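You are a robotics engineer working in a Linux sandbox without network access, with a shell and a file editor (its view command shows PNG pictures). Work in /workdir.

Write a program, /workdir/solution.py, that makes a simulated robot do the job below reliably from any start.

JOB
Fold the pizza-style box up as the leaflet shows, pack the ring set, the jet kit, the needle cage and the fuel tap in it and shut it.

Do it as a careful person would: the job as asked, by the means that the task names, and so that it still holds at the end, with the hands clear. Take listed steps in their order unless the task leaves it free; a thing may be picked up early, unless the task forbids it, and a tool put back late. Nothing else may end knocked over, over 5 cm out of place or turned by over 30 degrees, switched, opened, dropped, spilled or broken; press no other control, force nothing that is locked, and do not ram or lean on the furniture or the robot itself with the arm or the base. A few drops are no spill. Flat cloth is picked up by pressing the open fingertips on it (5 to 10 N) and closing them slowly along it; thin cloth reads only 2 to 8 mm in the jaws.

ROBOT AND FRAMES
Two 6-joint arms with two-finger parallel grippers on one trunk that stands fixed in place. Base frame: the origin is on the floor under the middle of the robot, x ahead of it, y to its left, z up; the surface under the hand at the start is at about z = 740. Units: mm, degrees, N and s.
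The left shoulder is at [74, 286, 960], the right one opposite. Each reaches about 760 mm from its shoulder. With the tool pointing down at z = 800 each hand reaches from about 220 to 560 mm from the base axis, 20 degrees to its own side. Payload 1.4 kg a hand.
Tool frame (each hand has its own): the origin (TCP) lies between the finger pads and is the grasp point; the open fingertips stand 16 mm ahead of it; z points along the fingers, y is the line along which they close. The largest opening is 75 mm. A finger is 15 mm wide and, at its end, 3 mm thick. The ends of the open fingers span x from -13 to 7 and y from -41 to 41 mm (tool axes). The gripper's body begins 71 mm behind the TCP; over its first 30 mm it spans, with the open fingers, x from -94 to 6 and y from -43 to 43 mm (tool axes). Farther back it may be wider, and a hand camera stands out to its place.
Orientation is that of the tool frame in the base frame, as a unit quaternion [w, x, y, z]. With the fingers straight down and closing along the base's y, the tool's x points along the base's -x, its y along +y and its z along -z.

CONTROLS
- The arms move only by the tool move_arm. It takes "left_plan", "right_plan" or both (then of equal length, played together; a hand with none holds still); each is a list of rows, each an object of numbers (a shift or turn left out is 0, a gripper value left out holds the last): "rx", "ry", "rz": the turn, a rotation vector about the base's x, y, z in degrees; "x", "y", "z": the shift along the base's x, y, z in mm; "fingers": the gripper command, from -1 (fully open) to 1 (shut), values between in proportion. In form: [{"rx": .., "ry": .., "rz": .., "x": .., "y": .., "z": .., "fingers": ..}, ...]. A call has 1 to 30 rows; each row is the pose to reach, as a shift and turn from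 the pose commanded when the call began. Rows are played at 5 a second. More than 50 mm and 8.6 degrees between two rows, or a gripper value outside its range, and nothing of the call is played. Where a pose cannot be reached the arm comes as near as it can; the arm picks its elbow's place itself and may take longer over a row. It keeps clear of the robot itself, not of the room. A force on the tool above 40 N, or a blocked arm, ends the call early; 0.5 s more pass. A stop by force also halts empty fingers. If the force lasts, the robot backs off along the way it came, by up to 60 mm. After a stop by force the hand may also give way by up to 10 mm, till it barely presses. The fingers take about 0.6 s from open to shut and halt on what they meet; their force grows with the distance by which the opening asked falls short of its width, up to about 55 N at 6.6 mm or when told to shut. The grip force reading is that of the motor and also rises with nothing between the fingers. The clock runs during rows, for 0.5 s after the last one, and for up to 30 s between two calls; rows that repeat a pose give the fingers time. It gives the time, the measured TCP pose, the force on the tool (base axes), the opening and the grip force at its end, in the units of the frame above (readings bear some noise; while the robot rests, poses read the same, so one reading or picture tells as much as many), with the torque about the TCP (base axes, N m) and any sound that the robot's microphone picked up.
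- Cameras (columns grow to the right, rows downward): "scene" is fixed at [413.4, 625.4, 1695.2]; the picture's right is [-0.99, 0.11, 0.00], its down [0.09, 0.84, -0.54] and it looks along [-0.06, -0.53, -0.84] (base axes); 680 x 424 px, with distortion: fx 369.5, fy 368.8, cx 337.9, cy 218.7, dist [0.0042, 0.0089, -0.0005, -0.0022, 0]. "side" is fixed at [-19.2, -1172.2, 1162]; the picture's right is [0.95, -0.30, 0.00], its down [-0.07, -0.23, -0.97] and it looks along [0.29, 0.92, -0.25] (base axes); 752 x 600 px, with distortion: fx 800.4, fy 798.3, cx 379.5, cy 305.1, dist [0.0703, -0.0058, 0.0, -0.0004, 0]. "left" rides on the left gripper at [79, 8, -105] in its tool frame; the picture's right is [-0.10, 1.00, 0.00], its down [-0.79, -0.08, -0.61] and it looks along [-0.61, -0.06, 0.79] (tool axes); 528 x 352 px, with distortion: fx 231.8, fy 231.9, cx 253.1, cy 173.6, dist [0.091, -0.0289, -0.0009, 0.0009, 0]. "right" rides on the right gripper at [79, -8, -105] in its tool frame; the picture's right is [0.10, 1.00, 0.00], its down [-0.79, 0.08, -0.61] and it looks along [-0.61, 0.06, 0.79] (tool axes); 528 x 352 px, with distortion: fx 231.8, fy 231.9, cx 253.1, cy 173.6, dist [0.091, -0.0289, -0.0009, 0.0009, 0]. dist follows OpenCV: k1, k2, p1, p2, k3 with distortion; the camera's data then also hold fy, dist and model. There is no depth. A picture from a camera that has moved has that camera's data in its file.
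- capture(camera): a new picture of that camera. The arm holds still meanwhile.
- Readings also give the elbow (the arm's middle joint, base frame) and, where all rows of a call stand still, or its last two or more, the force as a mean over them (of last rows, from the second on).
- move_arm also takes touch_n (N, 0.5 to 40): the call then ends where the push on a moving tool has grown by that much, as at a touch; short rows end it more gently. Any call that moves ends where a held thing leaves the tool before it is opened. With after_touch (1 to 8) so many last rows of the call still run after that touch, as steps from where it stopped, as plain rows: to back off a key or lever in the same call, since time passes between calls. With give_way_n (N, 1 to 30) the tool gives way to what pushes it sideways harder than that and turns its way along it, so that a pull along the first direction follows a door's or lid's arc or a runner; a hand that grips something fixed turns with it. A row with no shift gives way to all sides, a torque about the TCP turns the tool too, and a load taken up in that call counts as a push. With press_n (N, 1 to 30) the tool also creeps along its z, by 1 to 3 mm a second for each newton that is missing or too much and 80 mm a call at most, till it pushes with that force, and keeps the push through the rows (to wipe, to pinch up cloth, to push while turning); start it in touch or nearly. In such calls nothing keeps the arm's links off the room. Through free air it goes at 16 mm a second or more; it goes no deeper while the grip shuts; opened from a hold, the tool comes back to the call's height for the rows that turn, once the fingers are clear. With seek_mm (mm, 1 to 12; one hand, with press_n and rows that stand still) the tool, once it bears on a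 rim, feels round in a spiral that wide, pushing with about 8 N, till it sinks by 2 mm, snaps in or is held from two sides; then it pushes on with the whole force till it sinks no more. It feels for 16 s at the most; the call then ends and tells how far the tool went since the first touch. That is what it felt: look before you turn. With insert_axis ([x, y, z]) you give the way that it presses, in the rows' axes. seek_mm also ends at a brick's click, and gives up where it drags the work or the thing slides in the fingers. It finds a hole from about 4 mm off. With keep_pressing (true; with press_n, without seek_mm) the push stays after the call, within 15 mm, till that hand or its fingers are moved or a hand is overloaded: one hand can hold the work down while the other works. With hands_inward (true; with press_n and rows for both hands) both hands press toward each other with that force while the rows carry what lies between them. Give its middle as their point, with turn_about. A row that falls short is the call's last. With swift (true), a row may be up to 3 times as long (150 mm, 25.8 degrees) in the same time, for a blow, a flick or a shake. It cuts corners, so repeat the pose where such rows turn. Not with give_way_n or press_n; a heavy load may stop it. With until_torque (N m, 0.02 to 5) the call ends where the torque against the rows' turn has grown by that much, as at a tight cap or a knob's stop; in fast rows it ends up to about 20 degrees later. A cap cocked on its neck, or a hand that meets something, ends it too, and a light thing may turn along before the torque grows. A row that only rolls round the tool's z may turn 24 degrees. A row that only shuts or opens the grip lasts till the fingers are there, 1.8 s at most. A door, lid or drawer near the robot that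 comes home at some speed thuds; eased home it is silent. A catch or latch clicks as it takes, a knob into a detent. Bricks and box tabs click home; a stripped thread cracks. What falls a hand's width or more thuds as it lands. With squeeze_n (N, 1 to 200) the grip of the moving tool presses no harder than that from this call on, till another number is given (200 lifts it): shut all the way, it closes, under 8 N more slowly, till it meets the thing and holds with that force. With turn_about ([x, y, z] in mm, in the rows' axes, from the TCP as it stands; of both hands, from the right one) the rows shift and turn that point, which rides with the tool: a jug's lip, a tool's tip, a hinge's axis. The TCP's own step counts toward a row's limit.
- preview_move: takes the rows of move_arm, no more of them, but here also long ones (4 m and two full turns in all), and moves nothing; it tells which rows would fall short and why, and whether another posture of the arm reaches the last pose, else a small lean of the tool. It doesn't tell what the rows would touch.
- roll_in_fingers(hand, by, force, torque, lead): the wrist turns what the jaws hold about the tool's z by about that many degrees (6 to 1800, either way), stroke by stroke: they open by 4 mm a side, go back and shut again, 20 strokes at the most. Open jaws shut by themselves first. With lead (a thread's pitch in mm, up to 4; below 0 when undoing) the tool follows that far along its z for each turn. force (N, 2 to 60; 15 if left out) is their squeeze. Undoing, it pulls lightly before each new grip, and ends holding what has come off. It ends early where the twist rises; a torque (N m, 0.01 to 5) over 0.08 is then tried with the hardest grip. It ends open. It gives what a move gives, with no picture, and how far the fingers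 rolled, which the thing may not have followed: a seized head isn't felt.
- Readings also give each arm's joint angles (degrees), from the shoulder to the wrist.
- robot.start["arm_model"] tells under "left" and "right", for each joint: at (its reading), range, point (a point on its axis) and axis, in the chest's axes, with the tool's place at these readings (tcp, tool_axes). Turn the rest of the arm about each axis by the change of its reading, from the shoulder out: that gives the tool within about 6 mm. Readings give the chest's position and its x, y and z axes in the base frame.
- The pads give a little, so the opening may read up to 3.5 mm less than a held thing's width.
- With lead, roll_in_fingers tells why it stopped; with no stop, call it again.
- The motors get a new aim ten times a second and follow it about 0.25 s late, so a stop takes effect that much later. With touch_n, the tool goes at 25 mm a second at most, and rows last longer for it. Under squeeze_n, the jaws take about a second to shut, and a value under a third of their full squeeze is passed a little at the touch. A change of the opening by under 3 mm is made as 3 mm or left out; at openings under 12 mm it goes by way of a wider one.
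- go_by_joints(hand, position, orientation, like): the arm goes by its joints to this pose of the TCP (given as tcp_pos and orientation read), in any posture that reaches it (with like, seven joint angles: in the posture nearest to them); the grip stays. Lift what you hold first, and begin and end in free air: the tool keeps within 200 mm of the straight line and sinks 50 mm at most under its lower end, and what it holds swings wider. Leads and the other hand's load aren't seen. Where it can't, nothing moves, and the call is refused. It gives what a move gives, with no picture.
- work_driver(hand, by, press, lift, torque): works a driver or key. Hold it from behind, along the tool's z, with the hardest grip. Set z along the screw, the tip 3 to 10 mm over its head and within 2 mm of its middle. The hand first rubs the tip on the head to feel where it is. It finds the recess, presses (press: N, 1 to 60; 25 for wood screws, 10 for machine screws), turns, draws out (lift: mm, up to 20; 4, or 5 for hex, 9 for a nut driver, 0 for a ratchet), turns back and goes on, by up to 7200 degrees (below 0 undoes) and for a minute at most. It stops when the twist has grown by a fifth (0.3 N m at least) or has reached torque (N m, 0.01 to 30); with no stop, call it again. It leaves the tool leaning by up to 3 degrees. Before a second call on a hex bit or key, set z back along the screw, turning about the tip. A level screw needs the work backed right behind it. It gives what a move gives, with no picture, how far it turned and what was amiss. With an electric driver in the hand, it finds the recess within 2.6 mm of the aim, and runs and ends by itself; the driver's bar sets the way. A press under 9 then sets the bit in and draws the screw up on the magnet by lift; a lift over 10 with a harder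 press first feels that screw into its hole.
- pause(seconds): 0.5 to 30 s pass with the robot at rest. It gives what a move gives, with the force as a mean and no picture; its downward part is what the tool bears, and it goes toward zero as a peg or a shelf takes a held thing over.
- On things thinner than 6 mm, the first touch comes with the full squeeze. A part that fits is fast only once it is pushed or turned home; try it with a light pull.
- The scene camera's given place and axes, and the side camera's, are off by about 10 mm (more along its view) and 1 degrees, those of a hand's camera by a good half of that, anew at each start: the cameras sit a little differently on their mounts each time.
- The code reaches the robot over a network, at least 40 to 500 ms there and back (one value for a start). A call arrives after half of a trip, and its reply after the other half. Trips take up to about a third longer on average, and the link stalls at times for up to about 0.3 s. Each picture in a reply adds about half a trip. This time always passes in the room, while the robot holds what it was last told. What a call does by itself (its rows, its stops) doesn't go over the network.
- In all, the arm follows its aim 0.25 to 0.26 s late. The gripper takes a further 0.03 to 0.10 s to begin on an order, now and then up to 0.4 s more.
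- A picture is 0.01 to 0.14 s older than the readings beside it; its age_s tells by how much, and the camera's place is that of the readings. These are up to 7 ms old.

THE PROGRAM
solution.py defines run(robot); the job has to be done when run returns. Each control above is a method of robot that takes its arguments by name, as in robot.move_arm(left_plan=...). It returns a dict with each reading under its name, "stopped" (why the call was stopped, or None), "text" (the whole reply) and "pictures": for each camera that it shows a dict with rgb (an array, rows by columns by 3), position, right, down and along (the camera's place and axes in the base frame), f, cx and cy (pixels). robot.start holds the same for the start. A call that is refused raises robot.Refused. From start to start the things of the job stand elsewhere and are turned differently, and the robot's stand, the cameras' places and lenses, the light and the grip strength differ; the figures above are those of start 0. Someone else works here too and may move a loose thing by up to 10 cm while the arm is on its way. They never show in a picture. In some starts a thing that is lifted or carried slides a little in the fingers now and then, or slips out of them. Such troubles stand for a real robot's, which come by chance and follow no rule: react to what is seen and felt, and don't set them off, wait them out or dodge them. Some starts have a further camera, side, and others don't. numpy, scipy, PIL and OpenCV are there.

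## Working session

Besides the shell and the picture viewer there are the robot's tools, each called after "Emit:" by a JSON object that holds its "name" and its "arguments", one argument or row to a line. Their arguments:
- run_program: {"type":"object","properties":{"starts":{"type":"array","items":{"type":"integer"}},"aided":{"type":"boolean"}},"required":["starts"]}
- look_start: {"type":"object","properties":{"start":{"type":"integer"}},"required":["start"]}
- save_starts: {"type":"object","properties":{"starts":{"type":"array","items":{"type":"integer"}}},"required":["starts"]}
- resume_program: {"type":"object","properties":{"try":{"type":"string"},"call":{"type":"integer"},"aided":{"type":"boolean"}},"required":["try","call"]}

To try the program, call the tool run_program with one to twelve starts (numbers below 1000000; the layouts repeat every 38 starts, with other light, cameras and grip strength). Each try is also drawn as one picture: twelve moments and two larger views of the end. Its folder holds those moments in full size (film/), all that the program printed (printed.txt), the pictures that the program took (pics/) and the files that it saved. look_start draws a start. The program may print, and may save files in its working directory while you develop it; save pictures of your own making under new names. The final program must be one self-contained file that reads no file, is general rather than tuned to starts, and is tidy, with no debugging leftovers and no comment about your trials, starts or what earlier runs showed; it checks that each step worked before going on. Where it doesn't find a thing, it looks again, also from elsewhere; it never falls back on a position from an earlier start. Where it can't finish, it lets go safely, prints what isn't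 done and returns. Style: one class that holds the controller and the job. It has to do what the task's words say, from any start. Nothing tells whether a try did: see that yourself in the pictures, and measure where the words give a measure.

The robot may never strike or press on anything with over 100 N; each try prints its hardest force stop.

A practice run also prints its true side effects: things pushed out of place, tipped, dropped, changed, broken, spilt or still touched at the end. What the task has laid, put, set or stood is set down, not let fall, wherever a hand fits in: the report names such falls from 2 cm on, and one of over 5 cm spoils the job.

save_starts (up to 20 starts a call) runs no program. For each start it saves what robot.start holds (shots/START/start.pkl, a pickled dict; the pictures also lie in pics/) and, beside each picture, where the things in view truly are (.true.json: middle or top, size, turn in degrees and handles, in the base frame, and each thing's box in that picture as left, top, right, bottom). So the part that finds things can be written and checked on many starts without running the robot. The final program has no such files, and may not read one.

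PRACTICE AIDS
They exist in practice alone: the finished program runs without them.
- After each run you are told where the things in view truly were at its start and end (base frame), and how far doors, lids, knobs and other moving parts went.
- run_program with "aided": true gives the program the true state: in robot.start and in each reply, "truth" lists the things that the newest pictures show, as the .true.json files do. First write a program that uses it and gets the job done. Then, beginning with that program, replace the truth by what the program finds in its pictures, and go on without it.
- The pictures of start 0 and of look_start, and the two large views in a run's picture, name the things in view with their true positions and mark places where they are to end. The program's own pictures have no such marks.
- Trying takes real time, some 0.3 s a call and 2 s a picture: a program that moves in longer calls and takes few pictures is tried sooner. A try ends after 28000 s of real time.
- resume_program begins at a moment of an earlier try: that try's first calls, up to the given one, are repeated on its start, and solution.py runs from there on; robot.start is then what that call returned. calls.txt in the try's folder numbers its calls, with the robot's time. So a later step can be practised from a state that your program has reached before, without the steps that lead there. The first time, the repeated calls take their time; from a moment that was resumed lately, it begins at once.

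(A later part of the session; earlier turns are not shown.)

```bash
cd /workdir && cat src/b_vision.py src/c_control.py
```

```text
# ---------------------------------------------------------------- pictures

CAMERA_AXES = {h: turn(turn_of(np.array([[-0.098 * s, 0.995, 0], [-0.786, -0.077 * s, -0.613], [-0.61, -0.06 * s, 0.79]]).T))
               for h, s in SIDE.items()}
# Colours, as bounds on their hues less those of the table.
BLUE, BROWN, WHITE = ((-0.16, -0.05, -0.6), (0.13, 0.05, 0.45)), ((0.55, -0.03, -1), (1.1, 0.11, 0.7)), ((0.2, -0.06, 0.25), (0.56, 0.08, 9))
# name: size, the colour of the body, the colour of the label, the place in the box
PARTS = {
    "fuel tap": ((66, 46, 21), WHITE, ((1.05, 0.18, -0.3), (9, 9, 0.9)), (38, 35)),
    "jet kit": ((60, 42, 20), ((0.1, -0.1, -9), (0.45, 0.06, -0.3)), ((-9, -9, -0.7), (-0.2, -0.05, 0.3)), (-35, 38)),
    "needle cage": ((45, 40, 20), ((0.45, 0, -0.3), (0.9, 0.14, 9)), ((0.1, 0.14, -0.4), (0.85, 9, 0.7)), (38, -40)),
    "ring set": ((54, 54, 18), WHITE, ((0.6, -9, -0.6), (9, -0.15, 0.6)), (-35, -37)),
}
FINGER_OUTLINE = np.array([(6, 23, -48.5), (6, 20, -40), (6, 15.8, -30.4), (6, 10.7, -18.3), (6, 7.8, -11), (6, 6.1, -3.2),
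                           (6, 3, 15.5), (6, 0, 16.3), (-4.6, 0, 16.3), (-11, 0, 10.2), (-22, 0, -3.8), (-33, 0, -22)])


def project(pic, points, R, c):
    """Pixels of points for a camera with the axes R at c."""
    local = (points - c) @ R
    x, y = (local[..., i] / np.maximum(local[..., 2], 1e-3) for i in (0, 1))
    k1, k2, p1, p2, _ = pic["dist"]
    r2 = np.minimum(x * x + y * y, 2.6)
    g = 1 + k1 * r2 + k2 * r2 * r2
    return np.stack([(x * g + 2 * p1 * x * y + p2 * (r2 + 2 * x * x)) * pic["f"] + pic["cx"],
                     (y * g + p1 * (r2 + 2 * y * y) + 2 * p2 * x * y) * pic["fy"] + pic["cy"]], -1)


def sample(image, pixels):
    flat = pixels.reshape(len(pixels), -1, 2).astype(np.float32)
    values = cv2.remap(image, flat[..., 0], flat[..., 1], cv2.INTER_LINEAR, borderMode=cv2.BORDER_REPLICATE)
    return values.reshape(*pixels.shape[:-1], *image.shape[2:])


def peaks(values, at, span):
    """Place and height of each row's best peak, with a liking for the middle."""
    rows, best = np.arange(len(values)), np.argmax(values * np.exp(-0.5 * (at / span) ** 2), 1)
    j = np.clip(best, 1, len(at) - 2)
    a, b, c = values[rows, j - 1], values[rows, j], values[rows, j + 1]
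    shift = np.clip(0.5 * (a - c) / np.minimum(a - 2 * b + c, -1e-6), -1, 1)
    return at[j] + (at[1] - at[0]) * shift, np.where((j == best) & (b >= a) & (b >= c), b, 0)


def inside(outline, points):
    a, b = np.asarray(outline, float), np.roll(outline, -1, 0)
    x, y = points[:, :1], points[:, 1:2]
    with np.errstate(all="ignore"):
        crossed = x < a[:, 0] + (y - a[:, 1]) * (b[:, 0] - a[:, 0]) / (b[:, 1] - a[:, 1])
    return (((a[:, 1] > y) != (b[:, 1] > y)) & crossed).sum(1) % 2 == 1


def cast(axes, shifts, c, points):
    """The first panel (or -1) on each ray from c, and its distance as a share of the point's."""
    share, hit = np.full(len(points), np.inf), np.full(len(points), -1)
    for i, (R, shift) in enumerate(zip(axes, shifts)):
        eye, ray = (c - shift) @ R, (points - c) @ R
        with np.errstate(all="ignore"):
            s = (CARD * (eye[2] > CARD / 2) - eye[2]) / ray[:, 2]
            at = eye[:2] + ray[:, :2] * s[:, None]
            near = np.flatnonzero((s > 0) & (s < share) & (at > LOW[i, :2]).all(1) & (at < HIGH[i, :2]).all(1))
        near = near[inside(OUTLINES[i], at[near])]
        for slot in SLOTS if i == 0 else ():
            near = near[~inside(slot, at[near])]
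        share[near], hit[near] = s[near], i
    return hit, share


def edge_samples():
    """Points along the blank's cut edges and creases: panel, place, direction, whether on a crease."""
    rows = []
    for i, outline in [*enumerate(OUTLINES), *((0, np.array(slot[::-1], float)) for slot in SLOTS)]:
        for a, b in zip(outline, np.roll(outline, -1, 0)):
            length = np.linalg.norm(b - a)
            n = int((length - 2) / 5)
            rows += [(i, *(a + unit(b - a) * (1.5 + (k + 0.5) / n * (length - 3))), *unit(b - a), 0) for k in range(n)]
    for name in CREASES:
        _, middle, axis, outline = PANELS[name]
        ends = [(vec(*p) - middle) @ axis for p in outline if abs((vec(*p) - middle) @ (-axis[1], axis[0])) < 0.1]
        if name not in ("wall top", "inner wall"):
            rows += [(NAMES.index(name), *(middle + vec(*axis) * s), *axis, 1) for s in np.arange(min(ends) + 7, max(ends) - 6, 9)]
    rows = np.array(rows)
    return rows[:, 0].astype(int), rows[:, 1:3], rows[:, 3:5], rows[:, 5] > 0


EDGE_PANEL, EDGE_AT, EDGE_WAY, EDGE_IS_CREASE = edge_samples()


def camera_mount(pic, hand, width):
    """A hand camera's axes and place in the tool frame, from the fingers' outline, and the share that fits."""
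    light = cv2.GaussianBlur(np.log(pic["rgb"].astype(np.float32).max(2) + 20), (0, 0), 0.7)
    rows = []
    for s in (-1, 1):
        outline = FINGER_OUTLINE[2:-1] * (1, s, 1) + (0, s * width / 2, 0)
        for a, b in zip(outline, outline[1:]):
            n = max(3, int(np.linalg.norm(b - a) / 2))
            rows += [(*(a + (b - a) * (k + 0.5) / n), *unit(b - a), s) for k in range(n)]
    points, ways, signs = np.split(np.array(rows), [3, 6], 1)

    def pose(x):
        return turn(x[3:]) @ CAMERA_AXES[hand], vec(79, 8 * SIDE[hand], -105) + x[:3]

    def seen(x):
        u = project(pic, points, *pose(x))
        return u, unit(project(pic, points + ways, *pose(x)) - u)[:, ::-1] * (-1, 1) * signs

    grid = [np.r_[CAMERA_AXES[hand] @ d, 0, 0, 0] for d in product(*[np.arange(-12, 13, step) for step in (1.5, 1.5, 4)])]
    u, normal = np.array([project(pic, points, *pose(x)) for x in grid]), seen(np.zeros(6))[1]
    x = grid[np.argmax(np.minimum(sample(light, u + 2 * normal) - sample(light, u - 2 * normal), 0.4).sum(1))]
    prior = np.diag(vec(6, 6, 6, 0.3, 0.3, 0.3) ** -2)
    for span in (4, 3, 2):
        (u, normal), at = seen(x), np.arange(-span - 1, span + 1.1, 0.5)
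        profile = np.exp(sample(light, u[:, None] + normal[:, None] * at[:, None]))
        offset, height = peaks(profile[:, 4:] - profile[:, :-4], at[2:-2], span)
        found = u + normal * offset[:, None]
        for _ in range(3):
            miss, *nudged = (((project(pic, points, *pose(x + e)) - found) * normal).sum(1)[height > 6]
                             for e in np.vstack([np.zeros(6), np.eye(6) * 0.05]))
            J, weight = (np.array(nudged) - miss).T / 0.05, 2 / (1 + (miss / 0.7) ** 2)
            x = x - np.linalg.solve(J.T @ (J * weight[:, None]) + prior, J.T @ (weight * miss) + prior @ x)
    return pose(x), (abs(miss) < 0.8).sum() / len(points)


def own_hand_mask(pic, mount, width):
    """Where a hand camera sees its own fingers and gripper."""
    mask = np.zeros(pic["rgb"].shape[:2], np.uint8)
    shapes = [np.vstack([(6, 24, -70), FINGER_OUTLINE, (-58, 0, -40), (6, 0, -70)]) * (1, s, 1) + (0, s * width / 2, 0) for s in (-1, 1)]
    shapes.append(np.array([(6, s * y, z) for s in (-1, 1) for y, z in ((66, -66), (66, -85), (60, -100))[::s]]))
    for shape in shapes:
        cv2.fillPoly(mask, [project(pic, shape, *mount).astype(np.int32)], 1)
    mask[315:, 60:470] = 1
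    return cv2.dilate(mask, np.ones((7, 7), np.uint8))



def hues(rgb):
    """Logarithmic red over blue, green over the mean of both, and brightness."""
    r, g, b = np.moveaxis(np.log(rgb.astype(np.float32) + 10), -1, 0)
    return np.dstack([r - b, g - (r + b) / 2, (r + g + b) / 3])


def within(values, bounds):
    return ((values > bounds[0]) & (values < bounds[1])).all(-1)


def grid(low, high, step):
    """Places on the table's plane; rows run along x and columns along y."""
    return np.dstack(np.meshgrid(*(np.arange(a, b, step, float) for a, b in zip(low, high)), indexing="ij"))


def shadow(shapes, eye, z, step):
    """The outline that flat shapes cast from an eye on a level plane: a mask, and the place of its first cell."""
    flat = [(eye + (s - eye) * ((z - eye[2]) / np.minimum(s[:, 2:] - eye[2], -40)))[:, :2] for s in shapes]
    low, high = np.vstack(flat).min(0) - 5 * step, np.vstack(flat).max(0) + 5 * step
    mask = np.zeros(np.ceil((high - low) / step).astype(int), np.uint8)
    for outline in flat:
        cv2.fillPoly(mask, [np.round((outline - low)[:, ::-1] / step * 16).astype(np.int32)], 1, shift=4)
    return mask, low


def overlap(field, mask):
    """The sum of a field under a mask, for each cell that the mask's first cell may lie on."""
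    return cv2.filter2D(field.astype(np.float32), -1, mask.astype(np.float32), anchor=(0, 0), borderType=cv2.BORDER_CONSTANT)


def footprint(name, place, margin=0):
    """The corners of a part's underside, for its place (x, y, turn) on the table."""
    half = vec(*PARTS[name][0][:2], 0) / 2 + (margin, margin, 0)
    return half * np.array([(1, 1, 0), (-1, 1, 0), (-1, -1, 0), (1, -1, 0)]) @ rz(place[2]).T + (*place[:2], TABLE)


def top_view(view, places, z):
    """A view's hues at these places of a level plane, and which of them it shows."""
    pic, tones, hidden, R, c = view
    points = np.dstack([places, np.full(places.shape[:2], z)])
    u, local = project(pic, points, R, c), (points - c) @ R
    shown = (np.hypot(local[..., 0], local[..., 1]) < 1.55 * local[..., 2]) & within(u, (1, vec(*hidden.shape[::-1]) - 2))
    return sample(tones, u), shown & (sample(hidden, u) < 0.5)


def find_part(view, name):
    """A part's place (x, y, turn) in a view and how well its outline and colours fit there."""
    size, body, label, _ = PARTS[name]
    top, best, eye = TABLE + size[2], (None, 0), view[-1]
    places = grid((100, -700), (800, 500), 2.5)
    tones, shown = top_view(view, places, top)
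    seeds = cv2.GaussianBlur((within(tones, label) & shown).astype(np.float32), (0, 0), 5)
    seeds *= np.sqrt(cv2.GaussianBlur((within(tones, body) & shown).astype(np.float32), (0, 0), 8))
    for _ in range(3):
        _, height, _, (column, row) = cv2.minMaxLoc(seeds)
        if height < 0.03:
            break
        cv2.circle(seeds, (column, row), 22, 0, -1)
        seed = places[row, column]
        near = grid(seed - 110, seed + 110, 1.5)
        tones, shown = top_view(view, near, top)
        marked = within(tones, label) * shown
        own = marked | within(tones, body)
        plain = within(tones, BLUE) | within(tones, BROWN) & ~own
        inner, outer = (0.5 + 0.5 * own - 1.5 * plain) * shown, (1.0 * plain - own) * shown

        def fit(angle, middle):
            foot = footprint(name, (*middle, angle))
            lid = foot + (0, 0, size[2])
            faces = [lid] + [np.array([foot[i - 1], foot[i], lid[i], lid[i - 1]]) for i in range(4)]
            mask, corner = shadow(faces, eye, top, 1.5)
            ring = cv2.dilate(mask, np.ones((9, 9), np.uint8)) - mask
            score = (overlap(inner, mask) + 0.7 * overlap(outer, ring)) / (mask.sum() + 0.7 * ring.sum())
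            _, score, _, (j, i) = cv2.minMaxLoc(score * np.minimum(overlap(marked, mask) / 50, 1))
            return vec(*(middle + near[i, j] - corner), angle), score

        place = max((fit(a, seed) for a in range(0, 180, 10)), key=lambda found: found[1])[0]
        best = max([best] + [fit(place[2] + a, place[:2]) for a in np.arange(-9, 10, 1.5)], key=lambda found: found[1])
    return best

# ---------------------------------------------------------------- the controller and the job

# What is estimated: the box's pose, each arm's joint and place errors, the fixed cameras' errors, the creases' angles.
BOX, PLACE = np.arange(6), np.array([0, 1, 5])
ERRORS = {"left": np.arange(6, 15), "right": np.arange(15, 24), "scene": np.arange(24, 30), "side": np.arange(30, 36)}
ANGLE = {name: 36 + i for i, name in enumerate(CREASES)}
DOUBT = np.r_[30, 30, 0.3, 0.05, 0.05, 8, np.tile([1.2, 1.5, 1.5, 2.5, 2.5, 2.5, 2, 2, 2], 2),
              np.tile([10, 10, 10, 1, 1, 1], 2), np.full(len(CREASES), 0.2)]


class Unfinished(Exception):
    """A step of the job could not be done."""


class BoxPacker:
    def __init__(self, robot):
        self.robot, self.reply = robot, robot.start
        self.state, self.cov = np.zeros(len(DOUBT)), np.diag(DOUBT ** 2)
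        self.state[2] = TABLE
        self.mount = {h: (CAMERA_AXES[h], vec(79, 8 * SIDE[h], -105)) for h in HANDS}
        self.sent = {h: self.reading(h) for h in HANDS}     # the pose last commanded
        self.aim = {h: self.joints(h) for h in HANDS}       # the joint readings last aimed at
        self.way = {h: np.zeros(6) for h in HANDS}          # the way each joint last went
        self.load = {h: np.zeros(6) for h in HANDS}         # the push last asked for, and its place in the tool frame
        self.adrift = dict.fromkeys(HANDS, 0.0)             # the variance that a stop has left in the commanded joints
        self.holder = None
        self.leaflet = None
        self.parts = {}                                     # where each part was last seen or set down
        self.blue = {}                                      # the table's hues in each camera

    # ------------------------------------------------------------ where things are

    def reading(self, hand):
        w, x, y, z = self.reply[hand + "_orientation"]
        return vec(*self.reply[hand + "_tcp_pos"]), Rotation.from_quat([x, y, z, w]).as_matrix()

    def joints(self, hand):
        return inverse(hand, *self.reading(hand))[0]

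    def width(self, hand):
        return self.reply[hand + "_width"]

    def box(self):
        return self.state[:3].copy(), rz(self.state[5]) @ ry(self.state[4]) @ rx(self.state[3])

    def angles(self):
        return {name: self.state[i] for name, i in ANGLE.items()}

    def arm(self, hand, q=None):
        """Like forward, but where the arm truly is when its joints read q."""
        error = self.state[ERRORS[hand]]
        p, R, places, axes = forward(hand, (self.joints(hand) - SLACK * self.way[hand] if q is None else q) + error[:6])
        return p + error[6:], R, places + error[6:], axes

    def pose(self, hand, q=None):
        """The tool's true pose in the box frame."""
        (origin, axes), (p, R) = self.box(), self.arm(hand, q)[:2]
        return (p - origin) @ axes, axes.T @ R

    def solve(self, hand, p, R):
        """The joint readings for a true pose in the box frame, and their room."""
        (origin, axes), error = self.box(), self.state[ERRORS[hand]]
        q = inverse(hand, origin + axes @ p - error[6:], axes @ R)
        return q[0] - error[:6], q[1]

    def doubt(self, indices, spread):
        self.cov[indices, indices] += np.square(spread)

    def expect(self, name, angle, spread):
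        """Forgets what was known about a crease's angle."""
        i = ANGLE[name]
        self.state[i], self.cov[i], self.cov[:, i] = angle, 0, 0
        self.cov[i, i] = spread ** 2

    # ------------------------------------------------------------ moving

    def give(self, hand, q, load):
        """How far the joints yield to a push (box frame) at a place on the tool."""
        p, R, places, axes = forward(hand, q)
        return np.degrees(np.cross(axes, p + R @ load[3:] - places) @ (self.box()[1] @ load[:3]) / 1000 / STIFFNESS)

    def commands(self, hand, path, loads, rows):
        """The poses to command so that the soft joints, with their friction and the load, follow a path."""
        poses, last, way = [], self.joints(hand) - SLACK * self.way[hand], np.zeros(6)
        for i in range(rows):
            q, load = path[min(i, len(path) - 1)], loads[min(i, len(loads) - 1)]
            moves = abs(q - last) > 0.05
            way, last = np.where(moves, np.sign(q - last), way), np.where(moves, q, last)
            places, give = forward(hand, q)[2], self.give(hand, q, load)
            burden = 0.022 * np.linalg.norm((places[3] + places[4] - 2 * places[1])[:2]) / 2 - give[1]
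            command = q + SAG + (FRICTION + SLACK + vec(0, 0.1, 0, 0, 0, 0) * abs(burden)) * way + give
            poses.append(forward(hand, np.clip(command, LIMITS[:, 0] + 0.5, LIMITS[:, 1] - 0.5))[:2])
        self.aim[hand], self.load[hand], self.way[hand] = q, load, np.where(way != 0, way, self.way[hand])
        return poses

    def play(self, paths, widths={}, loads={}, rest=1, free=False, **options):
        """Plays paths of joint readings with their openings and loads; False if the robot cut them short."""
        rows, start = max(map(len, paths.values())) + rest, {h: self.joints(h) for h in paths}
        poses = {h: [self.sent[h]] + self.commands(h, path, np.atleast_2d(loads.get(h, self.load[h])), rows)
                 for h, path in paths.items()}
        steps = []
        for i in range(rows):
            moves = {h: (*P[i], P[i + 1][0] - P[i][0], turn_of(P[i + 1][1] @ P[i][1].T)) for h, P in poses.items()}
            n = 1 + int(max(max(np.linalg.norm(shift) / 49, np.linalg.norm(rot) / 8.5) for _, _, shift, rot in moves.values()))
            steps += [(i, {h: (p + shift * k / n, turn(rot * k / n) @ R) for h, (p, R, shift, rot) in moves.items()})
                      for k in range(1, n + 1)]
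        whole = True
        while steps and whole:
            part, steps, plans = steps[:30], steps[30:], {}
            for h in paths:
                (p0, R0), plans[h + "_plan"] = self.sent[h], []
                for i, step in part:
                    row = dict(zip(("x", "y", "z", "rx", "ry", "rz"), np.r_[step[h][0] - p0, turn_of(step[h][1] @ R0.T)].tolist()))
                    if widths.get(h) is not None:
                        row["fingers"] = float(np.clip(1 - 2 * np.take(widths[h], i, mode="clip") / OPEN, -1, 1))
                    plans[h + "_plan"].append(row)
                self.sent[h] = part[-1][1][h]
            self.reply = self.robot.move_arm(**plans, **options)
            for h in HANDS:
                if self.reply["stopped"] or any(key.startswith(h + " hand out of reach") for key in self.reply):
                    self.resume(h)
                    whole = False
        for h in paths:
            moved = np.minimum(abs(self.joints(h) - start[h]), 30)
            self.doubt(ERRORS[h][:6], np.sqrt(0.003 * moved + 0.0001 * moved ** 2) + np.minimum(moved, 0.3) * vec(2, 2, 2, 4, 4, 4) / 10)
            if free and whole and rest and self.adrift[h] > 0.01:
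                gain = self.adrift[h] / (self.adrift[h] + 0.05 + 0.1 * (moved.max() > 12))
                short = (self.aim[h] + SLACK * self.way[h] - self.joints(h)) * (moved > 0.1)
                self.sent[h] = forward(h, inverse(h, *self.sent[h])[0] - gain * short)[:2]
                self.adrift[h] *= 1 - gain
        return whole

    def follow(self, hand, poses, width=None, load=None, **options):
        """Moves one hand through poses in the box frame."""
        return self.play({hand: [self.nearest(hand, *pose) for pose in poses]}, {hand: width},
                         {} if load is None else {hand: load}, **options)

    def grip(self, hand, width, squeeze=200):
        """Moves the fingers alone and returns their opening."""
        self.reply = self.robot.move_arm(**{hand + "_plan": [{"fingers": 1 - 2 * width / OPEN}]}, squeeze_n=squeeze)
        if self.reply["stopped"]:
            self.resume(*HANDS)
        return self.width(hand)

    def resume(self, *hands):
        """Takes up the measured poses as the commanded ones, as the robot does after a stop."""
        for h in hands:
            self.sent[h], self.aim[h], self.adrift[h], self.load[h] = self.reading(h), self.joints(h), 4.0, np.zeros(6)

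    def steer(self, hand, poses, widths, loads, ends):
        """Like follow, but in parts that end at these rows; each part makes up for the lag that the last one left."""
        offset = np.zeros(3)
        for a, b in zip((0, *ends), (*ends, len(poses))):
            self.follow(hand, [(p + offset, R) for p, R in poses[a:b]], widths[a:b], loads[a:b])
            offset = np.clip(offset + 0.7 * (poses[b - 1][0] - self.pose(hand)[0]), -10, 10)

    def line(self, start, end, step=30):
        (p0, R0), (p, R) = start, end
        rot = turn_of(R @ R0.T)
        n = 1 + int(max(np.linalg.norm(p - p0), 5 * np.linalg.norm(rot)) / step)
        return [(p0 + (p - p0) * k / n, turn(rot * k / n) @ R0) for k in range(1, n + 1)]

    def go(self, hand, p, R, width=None, load=None, step=30, **options):
        return self.follow(hand, self.line(self.pose(hand, self.aim[hand]), (p, R), step), width, load, **options)

    def nearest(self, hand, p, R):
        """Joint readings that put the tool at p, leaning it outward from R as far as that needs."""
        q, room = self.solve(hand, p, R)
        if room > 0:
            return q
        level = self.box()[1].T @ forward(hand, q)[3][1]
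        tries = [self.solve(hand, p, turn(-level * lean) @ R) for lean in range(0, 61, 4)]
        return next((q for q, room in tries if room > 2), max(tries, key=lambda t: t[1])[0])

    # ------------------------------------------------------------ keeping clear

    def obstacles(self, angles={}, touched=()):
        """The raised panels, with these angles changed: axes, shifts, bounds, rim points, and which may be touched."""
        axes, shifts = frames({**self.angles(), **angles})
        rims = np.einsum("nij,nj->ni", axes[EDGE_PANEL], np.c_[EDGE_AT, np.full(len(EDGE_AT), CARD / 2)]) + shifts[EDGE_PANEL]
        raised, touched = np.isin(range(len(NAMES)), EDGE_PANEL[rims[:, 2] > 6]), np.isin(NAMES, touched)
        return (axes[raised], shifts[raised], LOW[raised], HIGH[raised], touched[raised],
                rims[raised[EDGE_PANEL]], touched[EDGE_PANEL][raised[EDGE_PANEL]])

    def clearance(self, hand, q, width, obstacles):
        """The room round a hand to the table, the box and what stands near; the fingers' ends need less."""
        (origin, box), (p, R) = self.box(), self.pose(hand, q)
        axes, shifts, low, high, touched, rims, rim_touched = obstacles
        own = hand_points(width)
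        points, rims = own @ R.T + p, (rims - p) @ R
        room = (points[8:, 2] + np.interp(own[8:, 2], (-20, 10), (0, 12))).min()
        if len(rims):
            gaps = box_distance(np.einsum("pni,pij->pnj", points - shifts[:, None], axes), low[:, None], high[:, None])
            for gap, z, touch in ((gaps, own[:, 2], touched[:, None]), (hand_distance(rims, width) - CARD / 2, rims[:, 2], rim_touched)):
                room = min(room, (gap + np.where(touch, np.interp(z, (-45, -15), (3, 25)), np.interp(z, (-30, 10), (-4, 0)))).min())
        centres, radii = balls(hand, q)
        room = min(room, (box_distance(centres, *CROSSBAR) - radii).min() - 12)
        if self.leaflet is not None:
            foot, leaning, size = self.leaflet
            room = min(room, (box_distance((centres - foot) @ leaning, *size) - radii).min() - 5)
        return room

    def rate(self, hand, poses, widths, obstacles):
        """How well a hand can take these poses: the least of its margins, counted up to what is ample, and its joints."""
        path, worst = [], 12
        for pose in poses:
            q, room = self.solve(hand, *pose)
            path.append(q)
            worst = min(worst, room * 1.5 - 3)
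            if worst <= 0:
                return worst, path
        for i, q in enumerate(path):
            worst = worst > 0 and min(worst, self.clearance(hand, q, np.take(widths, i, mode="clip"), obstacles[min(i, len(obstacles) - 1)]))
        return worst, path

    def route(self, hand, goal, height):
        """Joint path up to a height, across and down to the goal."""
        ends = []
        for q in (self.aim[hand], goal):
            p, R = self.pose(hand, q)
            n = int(np.ceil(max(0, height - p[2]) / 35))
            ends.append([q] + [self.nearest(hand, p + UP * (height - p[2]) * k / n, R) for k in range(1, n + 1)])
        a, b = ends[0][-1], ends[1][-1]
        (p0, R0), (p1, R1) = forward(hand, a)[:2], forward(hand, b)[:2]
        n = 1 + int(max(np.linalg.norm(p1 - p0) / 42, np.linalg.norm(turn_of(R1 @ R0.T)) / 7.5, abs(b - a).max() / 8))
        across = list(np.linspace(a, b, n + 1)[1:])
        return ends[0][1:] + across + ends[1][-2::-1], across[:-1]

    def park(self, hand):
        origin, axes = self.box()
        place = vec(300, 400 * SIDE[hand], TABLE + 190)
        self.travel(hand, self.nearest(hand, (place - origin) @ axes, axes.T @ ry(-15) @ DOWN), rest=0, alone=True)

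    def make_room(self, hand, path):
        """Parks the other hand if it is near this hand's path."""
        other = OTHER[hand]
        if min(gap_between(balls(hand, q), balls(other, self.aim[other])) for q in path) < 45:
            self.let_go()
            self.park(other)

    def travel(self, hand, goal, width=None, rest=2, alone=False, later=()):
        """Brings a hand to these joint readings over everything in the way, first parking the other hand if it is near."""
        if self.holder == hand:
            self.holder = None
        opening = self.width(hand) if width is None else width
        near = np.linalg.norm(self.pose(hand, goal)[0] - self.pose(hand)[0]) < 80 and abs(goal - self.aim[hand]).max() < 30
        best, obstacles = None, self.obstacles()
        for height in (0,) * bool(near) + (85, 120, 170, 230, 290):
            path, across = self.route(hand, goal, height)
            room = min([25] + [self.clearance(hand, q, max(opening, self.width(hand)), obstacles) for q in across])
            if best is None or room > best[0]:
                best = room, path
            if room > 10:
                break
        path = best[1]
        if not alone and self.holder is None:
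            self.make_room(hand, [*path, *later])
        widths = None if width is None else [self.width(hand)] * min(2, len(path) - 1) + [width]
        return self.play({hand: path}, {hand: widths}, {hand: np.zeros(6)}, rest=rest, free=True)
```

```bash
cd /workdir && cat src/d_look.py src/g_front.py src/h_lid.py
```

```text
    # ------------------------------------------------------------ looking

    def capture(self, camera):
        return self.robot.capture(camera=camera)["pictures"][camera]

    def camera(self, name, pic):
        """A camera's true axes and place, and the axis and the pivot (none for a shift) of each of its errors."""
        if name in HANDS:
            p, R, places, axes = self.arm(name)
            return R @ self.mount[name][0], p + R @ self.mount[name][1], [*zip(axes, places), *((a, None) for a in np.eye(3))]
        error = self.state[ERRORS[name]]
        c, R = pic["position"] + error[:3], turn(turn_of(np.array([pic["right"], pic["down"], pic["along"]]).T))
        return turn(error[3:]) @ R, c, [(a, pivot) for pivot in (None, c) for a in np.eye(3)]

    def panels(self):
        """The panels' axes and shifts in the base frame."""
        (origin, axes), (Rs, shifts) = self.box(), frames(self.angles())
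        return axes @ Rs, origin + shifts @ axes.T

    def hidden(self, name, pic):
        """Where the hands and the arms stand in a picture."""
        R, c, _ = self.camera(name, pic)
        mask = own_hand_mask(pic, self.mount[name], self.width(name)) if name in HANDS else np.zeros(pic["rgb"].shape[:2], np.uint8)
        for hand in (h for h in HANDS if h != name):
            p, tool, places, _ = self.arm(hand)
            points = hand_points(self.width(hand)) @ tool.T + p
            cube = np.array(list(product((-45, 45), repeat=3)))
            for lump in (points[:48], points[48:], *(np.vstack([a + cube, b + cube]) for a, b in zip(places[1:4], places[2:5]))):
                lump = lump[((lump - c) @ R)[:, 2] > 15]
                if len(lump) > 2:
                    cv2.fillConvexPoly(mask, cv2.convexHull(project(pic, lump, R, c).clip(-3000, 3000).astype(np.int32)), 1)
        return cv2.dilate(mask, np.ones((3, 3), np.uint8)).astype(np.float32)

    def match_edges(self, name, pic, layers, span):
        """Seeks each edge that should show within span pixels of its place."""
        (R, c, _), (axes, shifts), (warmth, light, mask) = self.camera(name, pic), self.panels(), layers
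        Rs, ts, on_crease = axes[EDGE_PANEL], shifts[EDGE_PANEL], EDGE_IS_CREASE
        from_above = ((c - ts) * Rs[:, :, 2]).sum(1) > CARD / 2
        way = np.einsum("nij,nj->ni", Rs[:, :, :2], EDGE_WAY)
        outward = np.cross(way, Rs[:, :, 2])
        local = np.c_[EDGE_AT, CARD * from_above]
        points = np.einsum("nij,nj->ni", Rs, local) + ts
        u, depth = project(pic, points, R, c), (points - c) @ R
        along = unit(project(pic, points + way, R, c) - u + 1e-9)
        normal = along[:, ::-1] * (-1, 1)
        scale = ((project(pic, points + outward, R, c) - u) * normal).sum(1)
        normal, scale = normal * np.sign(scale)[:, None], abs(scale)
        due = (depth[:, 2] > 20) & (np.hypot(depth[:, 0], depth[:, 1]) < 1.5 * depth[:, 2]) & (scale > 0.12)
        due &= (u > 3).all(1) & (u < vec(*mask.shape[::-1]) - 4).all(1) & (sample(mask, u[:, None])[:, 0] < 0.5)
        due &= cast(axes, shifts, c, points - outward * 0.5)[1] > 0.985
        behind = cast(axes, shifts, c, points + outward * np.maximum(2.5, 2 / np.maximum(scale, 0.1))[:, None])[0]
        flat = np.r_[True, abs(self.state[36:]) < 12][EDGE_PANEL]
        due &= np.where(on_crease, flat & from_above & (span <= 8), behind < 0)
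        at = np.arange(-span - 1, span + 1.1, 0.5)
        pixels = u[:, None] + normal[:, None] * at[:, None]
        profile, covered = sample(warmth, pixels), sample(mask, pixels) > 0.5
        offset, height = peaks((profile[:, :-4] - profile[:, 4:]) * ~covered[:, 2:-2], at[2:-2], span)
        found = height > 12
        aside, groove = (normal * 3 * scale[:, None])[on_crease, None], 0
        for s in np.linspace(-4, 4, 5):
            line = pixels[on_crease, 2:-2] + (along * s * pic["f"] / depth[:, 2:])[on_crease, None]
            middle = (2 * sample(light, line) + sample(light, line + aside / 3) + sample(light, line - aside / 3)) / 4
            groove = groove + ((sample(light, line + aside) + sample(light, line - aside)) / 2 / (middle + 1) - 1) / 5
        offset[on_crease], height = peaks(groove, at[2:-2], span)
        found[on_crease] = (height > 0.02) & (height < 0.25) & ~covered[on_crease].any(1)
        keep = due & found
        return (EDGE_PANEL[keep], local[keep], (u + normal * offset[:, None])[keep], normal[keep],
                np.where(on_crease, 0.3, 1)[keep], np.bincount(EDGE_PANEL[due], minlength=len(NAMES)))

    def look(self, name, pic=None, spans=(20, 12, 7, 4, 3)):
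        """Fits the box's model to a picture, which corrects the box's pose, its angles and the camera's errors."""
        pic = pic or self.capture(name)
        rgb = cv2.GaussianBlur(pic["rgb"].astype(np.float32), (0, 0), 0.7)
        layers = 1.3 * rgb[..., 0] - rgb[..., 2], rgb[..., 0] + rgb[..., 1], self.hidden(name, pic)
        before, prior = self.state.copy(), np.linalg.inv(self.cov)
        for span in spans:
            panel, local, found, normal, trust, due = self.match_edges(name, pic, layers, span)
            for _ in range(3):
                (R, c, errors), (axes, shifts), (origin, box) = self.camera(name, pic), self.panels(), self.box()
                points = np.einsum("nij,nj->ni", axes[panel], local) + shifts[panel]
                u = project(pic, points, R, c)
                miss = ((u - found) * normal).sum(1)
                slope = np.stack([((project(pic, points + e / 10, R, c) - u) * normal).sum(1) * 10 for e in np.eye(3)], 1)

                def effect(axis, pivot):
                    return slope @ axis if pivot is None else np.radians((np.cross(axis, points - pivot) * slope).sum(1))

                J = np.zeros((len(miss), len(before)))
                J[:, ERRORS[name]] = -np.array([effect(*error) for error in errors]).T
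                J[:, BOX] = np.c_[slope, np.array([effect(axis, origin) for axis in (box[:, 0], box[:, 1], UP)]).T]
                for i, (_, middle, axis, _) in enumerate(list(PANELS.values())[1:]):
                    J[:, 36 + i] = CARRIED_BY[panel, i] * effect(axes[i + 1] @ (*axis, 0), axes[i + 1] @ (*middle, CARD / 2) + shifts[i + 1])
                weight = trust / (1 + (miss * 5 / span) ** 2) / max(1.2, span / 3) ** 2
                information = J.T @ (J * weight[:, None]) + prior
                self.state = self.state - np.linalg.solve(information, J.T @ (weight * miss) + prior @ (self.state - before))
        self.cov = np.linalg.inv((information + information.T) / 2)
        return np.bincount(panel[abs(miss) < 1.2], minlength=len(NAMES)), due

    def calibrate(self, hand):
        pic = self.capture(hand)
        mount, share = camera_mount(pic, hand, self.width(hand))
        if share > 0.6:
            self.mount[hand] = mount
        self.look(hand, pic)
        return share > 0.6


    def view(self, hand, pic):
        """A picture's hues less those of the table, where the hands hide it, and its camera."""
        tones, hidden = hues(cv2.GaussianBlur(pic["rgb"], (0, 0), 0.7)), self.hidden(hand, pic)
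        table = (tones[..., 0] < -0.15) & (tones[..., 2] > 4) & (hidden < 0.5)
        if table.sum() > 15000 or hand not in self.blue:
            self.blue[hand] = np.median(tones[table], 0)
        return pic, tones - self.blue[hand], hidden, *self.camera(hand, pic)[:2]

    def find_box(self, views, turns):
        """Seeks the box's outline all over the table, at these turns from its last one."""
        step, start, best = 5, self.state[PLACE], (400, None)
        places = grid((-300, -900), (1100, 900), step)
        field = sum(shown * (2.0 * within(tones, BROWN) - 1) for tones, shown in (top_view(view, places, TABLE) for view in views))
        for swing in turns:
            self.state[5] = start[2] + swing
            shapes = [np.c_[outline, np.zeros(len(outline))] @ R.T + shift for outline, R, shift in zip(OUTLINES, *self.panels())]
            mask, corner = shadow(shapes, views[0][-1], TABLE, step)
            _, score, _, (column, row) = cv2.minMaxLoc(overlap(field, mask))
            if score > best[0]:
                best = score, start + (*(places[row, column] - corner), swing)
        self.state[PLACE] = start if best[1] is None else best[1]
        self.cov[PLACE], self.cov[:, PLACE] = 0, 0
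        self.doubt(PLACE, (30, 30, 6))
        return best[1] is not None

    def fork(self, flip, lean, along, s, z, tilt, width):
        """The pose whose leading fingertip stands s before the front wall's crease and z over it, with the other finger behind it."""
        middle, axis, out, up = crease("front wall", {})
        closing, pointing = flip * (up * sin(tilt) - out * cos(tilt)), -out * sin(tilt) - up * cos(tilt)
        R = np.c_[np.cross(closing, pointing), closing, pointing] @ ry(lean)
        tip = fingertip(R, pointing) * (1, 0, 1) + (0, flip * width / 2, 0)
        return (middle + axis * along + out * s + up * z - R @ tip, R), tip

    def rolling(self, wall, roll, tilt, gap, force, reach):
        """The fork's place, tilt, opening and push for these angles of the front wall and of what hangs on it."""
        top, way = wall + 0.6 * roll, wall + roll
        push = vec(-sin(way), cos(way))
        tip = 49 * vec(cos(wall), sin(wall)) + 6.8 * vec(cos(top), sin(top)) + reach * vec(cos(way), sin(way)) - push * CARD / 2
        behind = vec(cos(tilt), -sin(tilt))
        tip += behind * np.interp(way - tilt, (100, 150), (3, 0))
        width = (gap + CARD / 2 - tip @ (sin(wall), -cos(wall))) / (behind @ (sin(wall), -cos(wall)))
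        return (*tip, tilt, np.clip(width, 0, 65), *(push * force), wall, roll)

    def roll_front(self):
        """Raises the front wall, lays its flaps over the ears and presses them down till their tabs click."""
        wall, bent = self.angles()["front wall"], self.angles()["wall top"] + self.angles()["inner wall"]
        first, last = (bent, 86) if bent < 86 else (bent - 12, bent - 12)
        steps = [self.rolling(wall - 8, bent - 12, 45, 14, 0, 37)]
        for share in np.linspace(0, 1, 7):
            steps.append(self.rolling(wall + (88 - wall) * share, *(np.interp(share, (0, 0.6, 1), values) for values in (
                (first, last - 4, last), (45, 38, 32), (10, 0, 0), (0.5, 2, 2), (37, 35, 30)))))
        steps += [(-26, 60, 35, 32, 0, 0, 90, 90), (-22, 46, 15, 31, 0, -4, 82, 115), (-20, 22, 0, 27, 0, -5, 88, 150)]
        touched = ["front wall", "wall top", "inner wall", "left front ear", "right front ear"]
        picks = [steps[i] for i in (0, 2, 5, 8, -1)]
        obstacles = [self.obstacles({"front wall": wall, "wall top": top / 2, "inner wall": top / 2}, touched) for *_, wall, top in picks]
        options = []
        for hand, flip, lean, along in product(HANDS, (-1, 1), (-15, 0, 15), (44, 52, 60)):
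            poses = [self.fork(flip, lean, flip * along, *step[:4])[0] for step in picks]
            score, path = self.rate(hand, poses, [step[3] for step in picks], obstacles)
            heel, room = self.solve(hand, *self.fork(flip, HEEL_LEAN, flip * along, -9, 16, 0, 10)[0])
            if min(score, room) > 0:
                options.append((score + min(room, 10) - abs(lean) / 5 - abs(along - 56) / 4, hand, path + [heel],
                                [(poses[2][0], vec(0, 4, 0))], (flip, lean, flip * along)))
        hand, grip = self.team(options, self.spots("floor"), obstacles[-1:], "reach the front wall with both hands")
        self.note(hand, grip)
        poses, tips = zip(*(self.fork(*grip, *step[:4]) for step in steps))
        loads = [np.r_[0, -step[4], step[5], tip] for step, tip in zip(steps, tips)]
        widths = [step[3] for step in steps]
        p, R = poses[0]
        self.travel(hand, self.nearest(hand, p - R[:, 2] * 25, R), widths[0])
        self.look(hand)
        self.steer(hand, poses[:-3], widths[:-3], loads[:-3], (1, 3, 5, 7))
        for push in (0, 2, 4, 6, 6):
            rows = self.line(poses[-3], poses[-2], 35)[1:] + self.line(poses[-2], poses[-1], 25)
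            self.follow(hand, rows, np.linspace(widths[-2], widths[-1], len(rows)), loads[-2], rest=0)
            self.follow(hand, [poses[-1]] * 2, None, loads[-1] - (0, 0, push, 0, 0, 0))
            if self.pose(hand)[0][2] < 52:
                break
            self.go(hand, *poses[-3], widths[-3], np.zeros(6), rest=2)
        flip, _, along = grip
        end = self.fork(flip, HEEL_LEAN, along, -9, 16, -2, 10)[0]
        self.follow(hand, self.line(poses[-1], (end[0] + UP * 10, end[1]), 30), [24, 21, 18, 16], np.zeros(6), free=True)
        self.follow(hand, [end] * 3, 5, np.zeros(6))
        for force in (22, 26, 28, 28):
            self.follow(hand, [end] * 6, [5, 5, 5, 5, 11], [np.r_[-UP * min(f, force), HEEL] for f in (12, 18, 24, 28)])
            if "click" in self.reply["text"]:
                break
        self.follow(hand, [end] * 4, 30, [np.r_[-UP * f, HEEL] for f in (20, 15, 7, 0)])
        self.follow(hand, [(poses[-1][0] + UP * z, poses[-1][1]) for z in (30, 55, 70)], 30, np.zeros(6), free=True)
        self.snap(hand)

    def raise_lid(self):
        """Takes the lid by its flap and stands it up with the back wall."""
        flap = self.angles()["lid flap"]
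        steps = [(a, 8 * min(1, a / 40), max(flap - 20, flap - a)) for a in np.linspace(0, 64, 13)]

        def poses(grip):
            return [self.edge_grip("lid flap", *grip, f, f - 90, 16, {"back wall": wall, "lid": lid}) for wall, lid, f in steps]

        picks = 0, 6, 12
        obstacles = [self.obstacles(dict(zip(("back wall", "lid", "lid flap"), steps[i])), ["lid flap", "lid"]) for i in picks]
        options = []
        for hand, *grip in product(HANDS, (-1, 1), (-30, -15, 0, 15, 30), (0,)):
            score, path = self.rate(hand, [poses(grip)[i] for i in picks], 20, obstacles)
            if score > 0:
                options.append((score - abs(grip[1]) / 10, hand, path, [(vec(0, 200, 0), vec(0, 1, 0))], grip))
        _, hand, _, _, grip = max(options, key=lambda o: o[0])
        self.let_go()
        self.make_room("right", [self.solve("right", *self.pointer(vec(0, -45, 50), 20, 0))[0]])
        self.hold_floor()
        self.note(hand, grip)
        self.take_wall(hand, "lid flap", grip, 30)
        self.follow(hand, poses(grip)[1:], rest=2)
        self.snap("scene")
        self.follow(hand, poses(grip)[-2:4:-1])
        p, R = self.pose(hand)
        self.follow(hand, [(p - R[:, 2] * z, R) for z in (0, 0, 15, 35, 55)], 30, free=True, squeeze_n=200)
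        self.expect("back wall", 25, 12)
        self.expect("lid", 3, 8)
        self.look(hand)

    def pointer(self, tip, tilt, roll):
        """The pose whose fingertips lie at a place, pointing down and by the tilt toward the lid's crease."""
        R = rx(tilt) @ rz(roll) @ DOWN
        return tip - R @ (0, 0, TIP), R

    def on_lid(self, wall, lid, reach, off):
        """The place so far along the lid from its crease and so far off its outer face."""
        middle, _, out, up = crease("lid", {"back wall": wall})
        return middle + (out * cos(lid) + up * sin(lid)) * reach + (out * sin(lid) - up * cos(lid)) * (off + CARD / 2)

    def pusher(self, total, off=0):
        wall = np.interp(total, (0, 40, 115), (0, 40, 90))
        reach = np.interp(total, (20, 45, 75, 130, 160), (148, 120, 65, 65, 115))
        tip = self.on_lid(wall, total - wall, reach, off + np.interp(total, (20, 50), (12, 3)))
        return self.pointer(tip, -np.interp(total, (25, 45, 80, 130), (58, 65, 65, 30)), 0)

    def hold_floor(self):
        hand, spot = "right", vec(0, -45, CARD)
        R = rx(20) @ DOWN
        tip = fingertip(R, -UP)
        self.travel(hand, self.nearest(hand, spot - R @ tip + UP * 16, R), 0, rest=0)
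        poses, loads = self.landing((spot - R @ tip, R), tip, HOLD, 16)
        self.follow(hand, poses, load=loads, rest=0)
        self.holder = hand

    def get_behind(self):
        total = self.angles()["back wall"] + self.angles()["lid"]
        p, R = self.pusher(total, 9)
        self.travel("left", self.nearest("left", p + (0, 45, 5), R), 0)
        self.go("left", p, R, free=True)
        return total

    def stand_lid(self):
        total = self.get_behind()
        self.follow("left", [self.pusher(a) for a in np.linspace(total, 116, 14)])
        self.follow("left", [self.pusher(a) for a in np.linspace(110, 45, 9)] + [self.pusher(40, 15)], free=True)
        self.expect("back wall", 38, 8)
        self.expect("lid", 3, 5)
        self.look("right")
        self.let_go()
        p, R = self.pose("right")
        self.follow("right", [(p + UP * 25, R), (p + (0, -10, 50), R)], rest=0)

    def shut(self):
        self.holder = "left"
        self.travel("right", self.nearest("right", *self.pointer(vec(0, -115, 45), 50, 0)))
        self.look("right")
        self.go("right", *self.pointer(vec(0, -97, 36), 50, 0), free=True)
        self.follow("left", [self.pusher(a) for a in np.linspace(45, 122, 11)])
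        for part in ((128, 134), (140, 146), (151, 156, 161)):
            self.follow("left", [self.pusher(a) for a in part])
            self.snap("right")
        self.mark("tuck")
        self.follow("right", [self.pointer(vec(0, y, z), 50, 0) for y, z in ((-105, 40), (-115, 58), (-112, 78), (-100, 80), (-87, 80), (-73, 80))])
        self.snap("right")
        steps = [(164, 74), (167, 67), (170.5, 62)]
        self.play({"left": [self.nearest("left", *self.pusher(a)) for a, _ in steps],
                   "right": [self.nearest("right", *self.pointer(vec(0, -74 - (a - 164) / 2, z), 50, 0)) for a, z in steps]})
        self.go("right", *self.pointer(vec(0, -135, 95), 50, 0))
        self.snap("right")
        self.follow("left", [self.pusher(a) for a in (174, 177, 180, 182, 184)])
        self.snap("right")
        p, R = self.pusher(180)
        self.follow("left", [(p + UP * z, R) for z in (5, 15, 30, 60, 100)], load=np.zeros(6), rest=5)
        self.snap("right", "scene")
```

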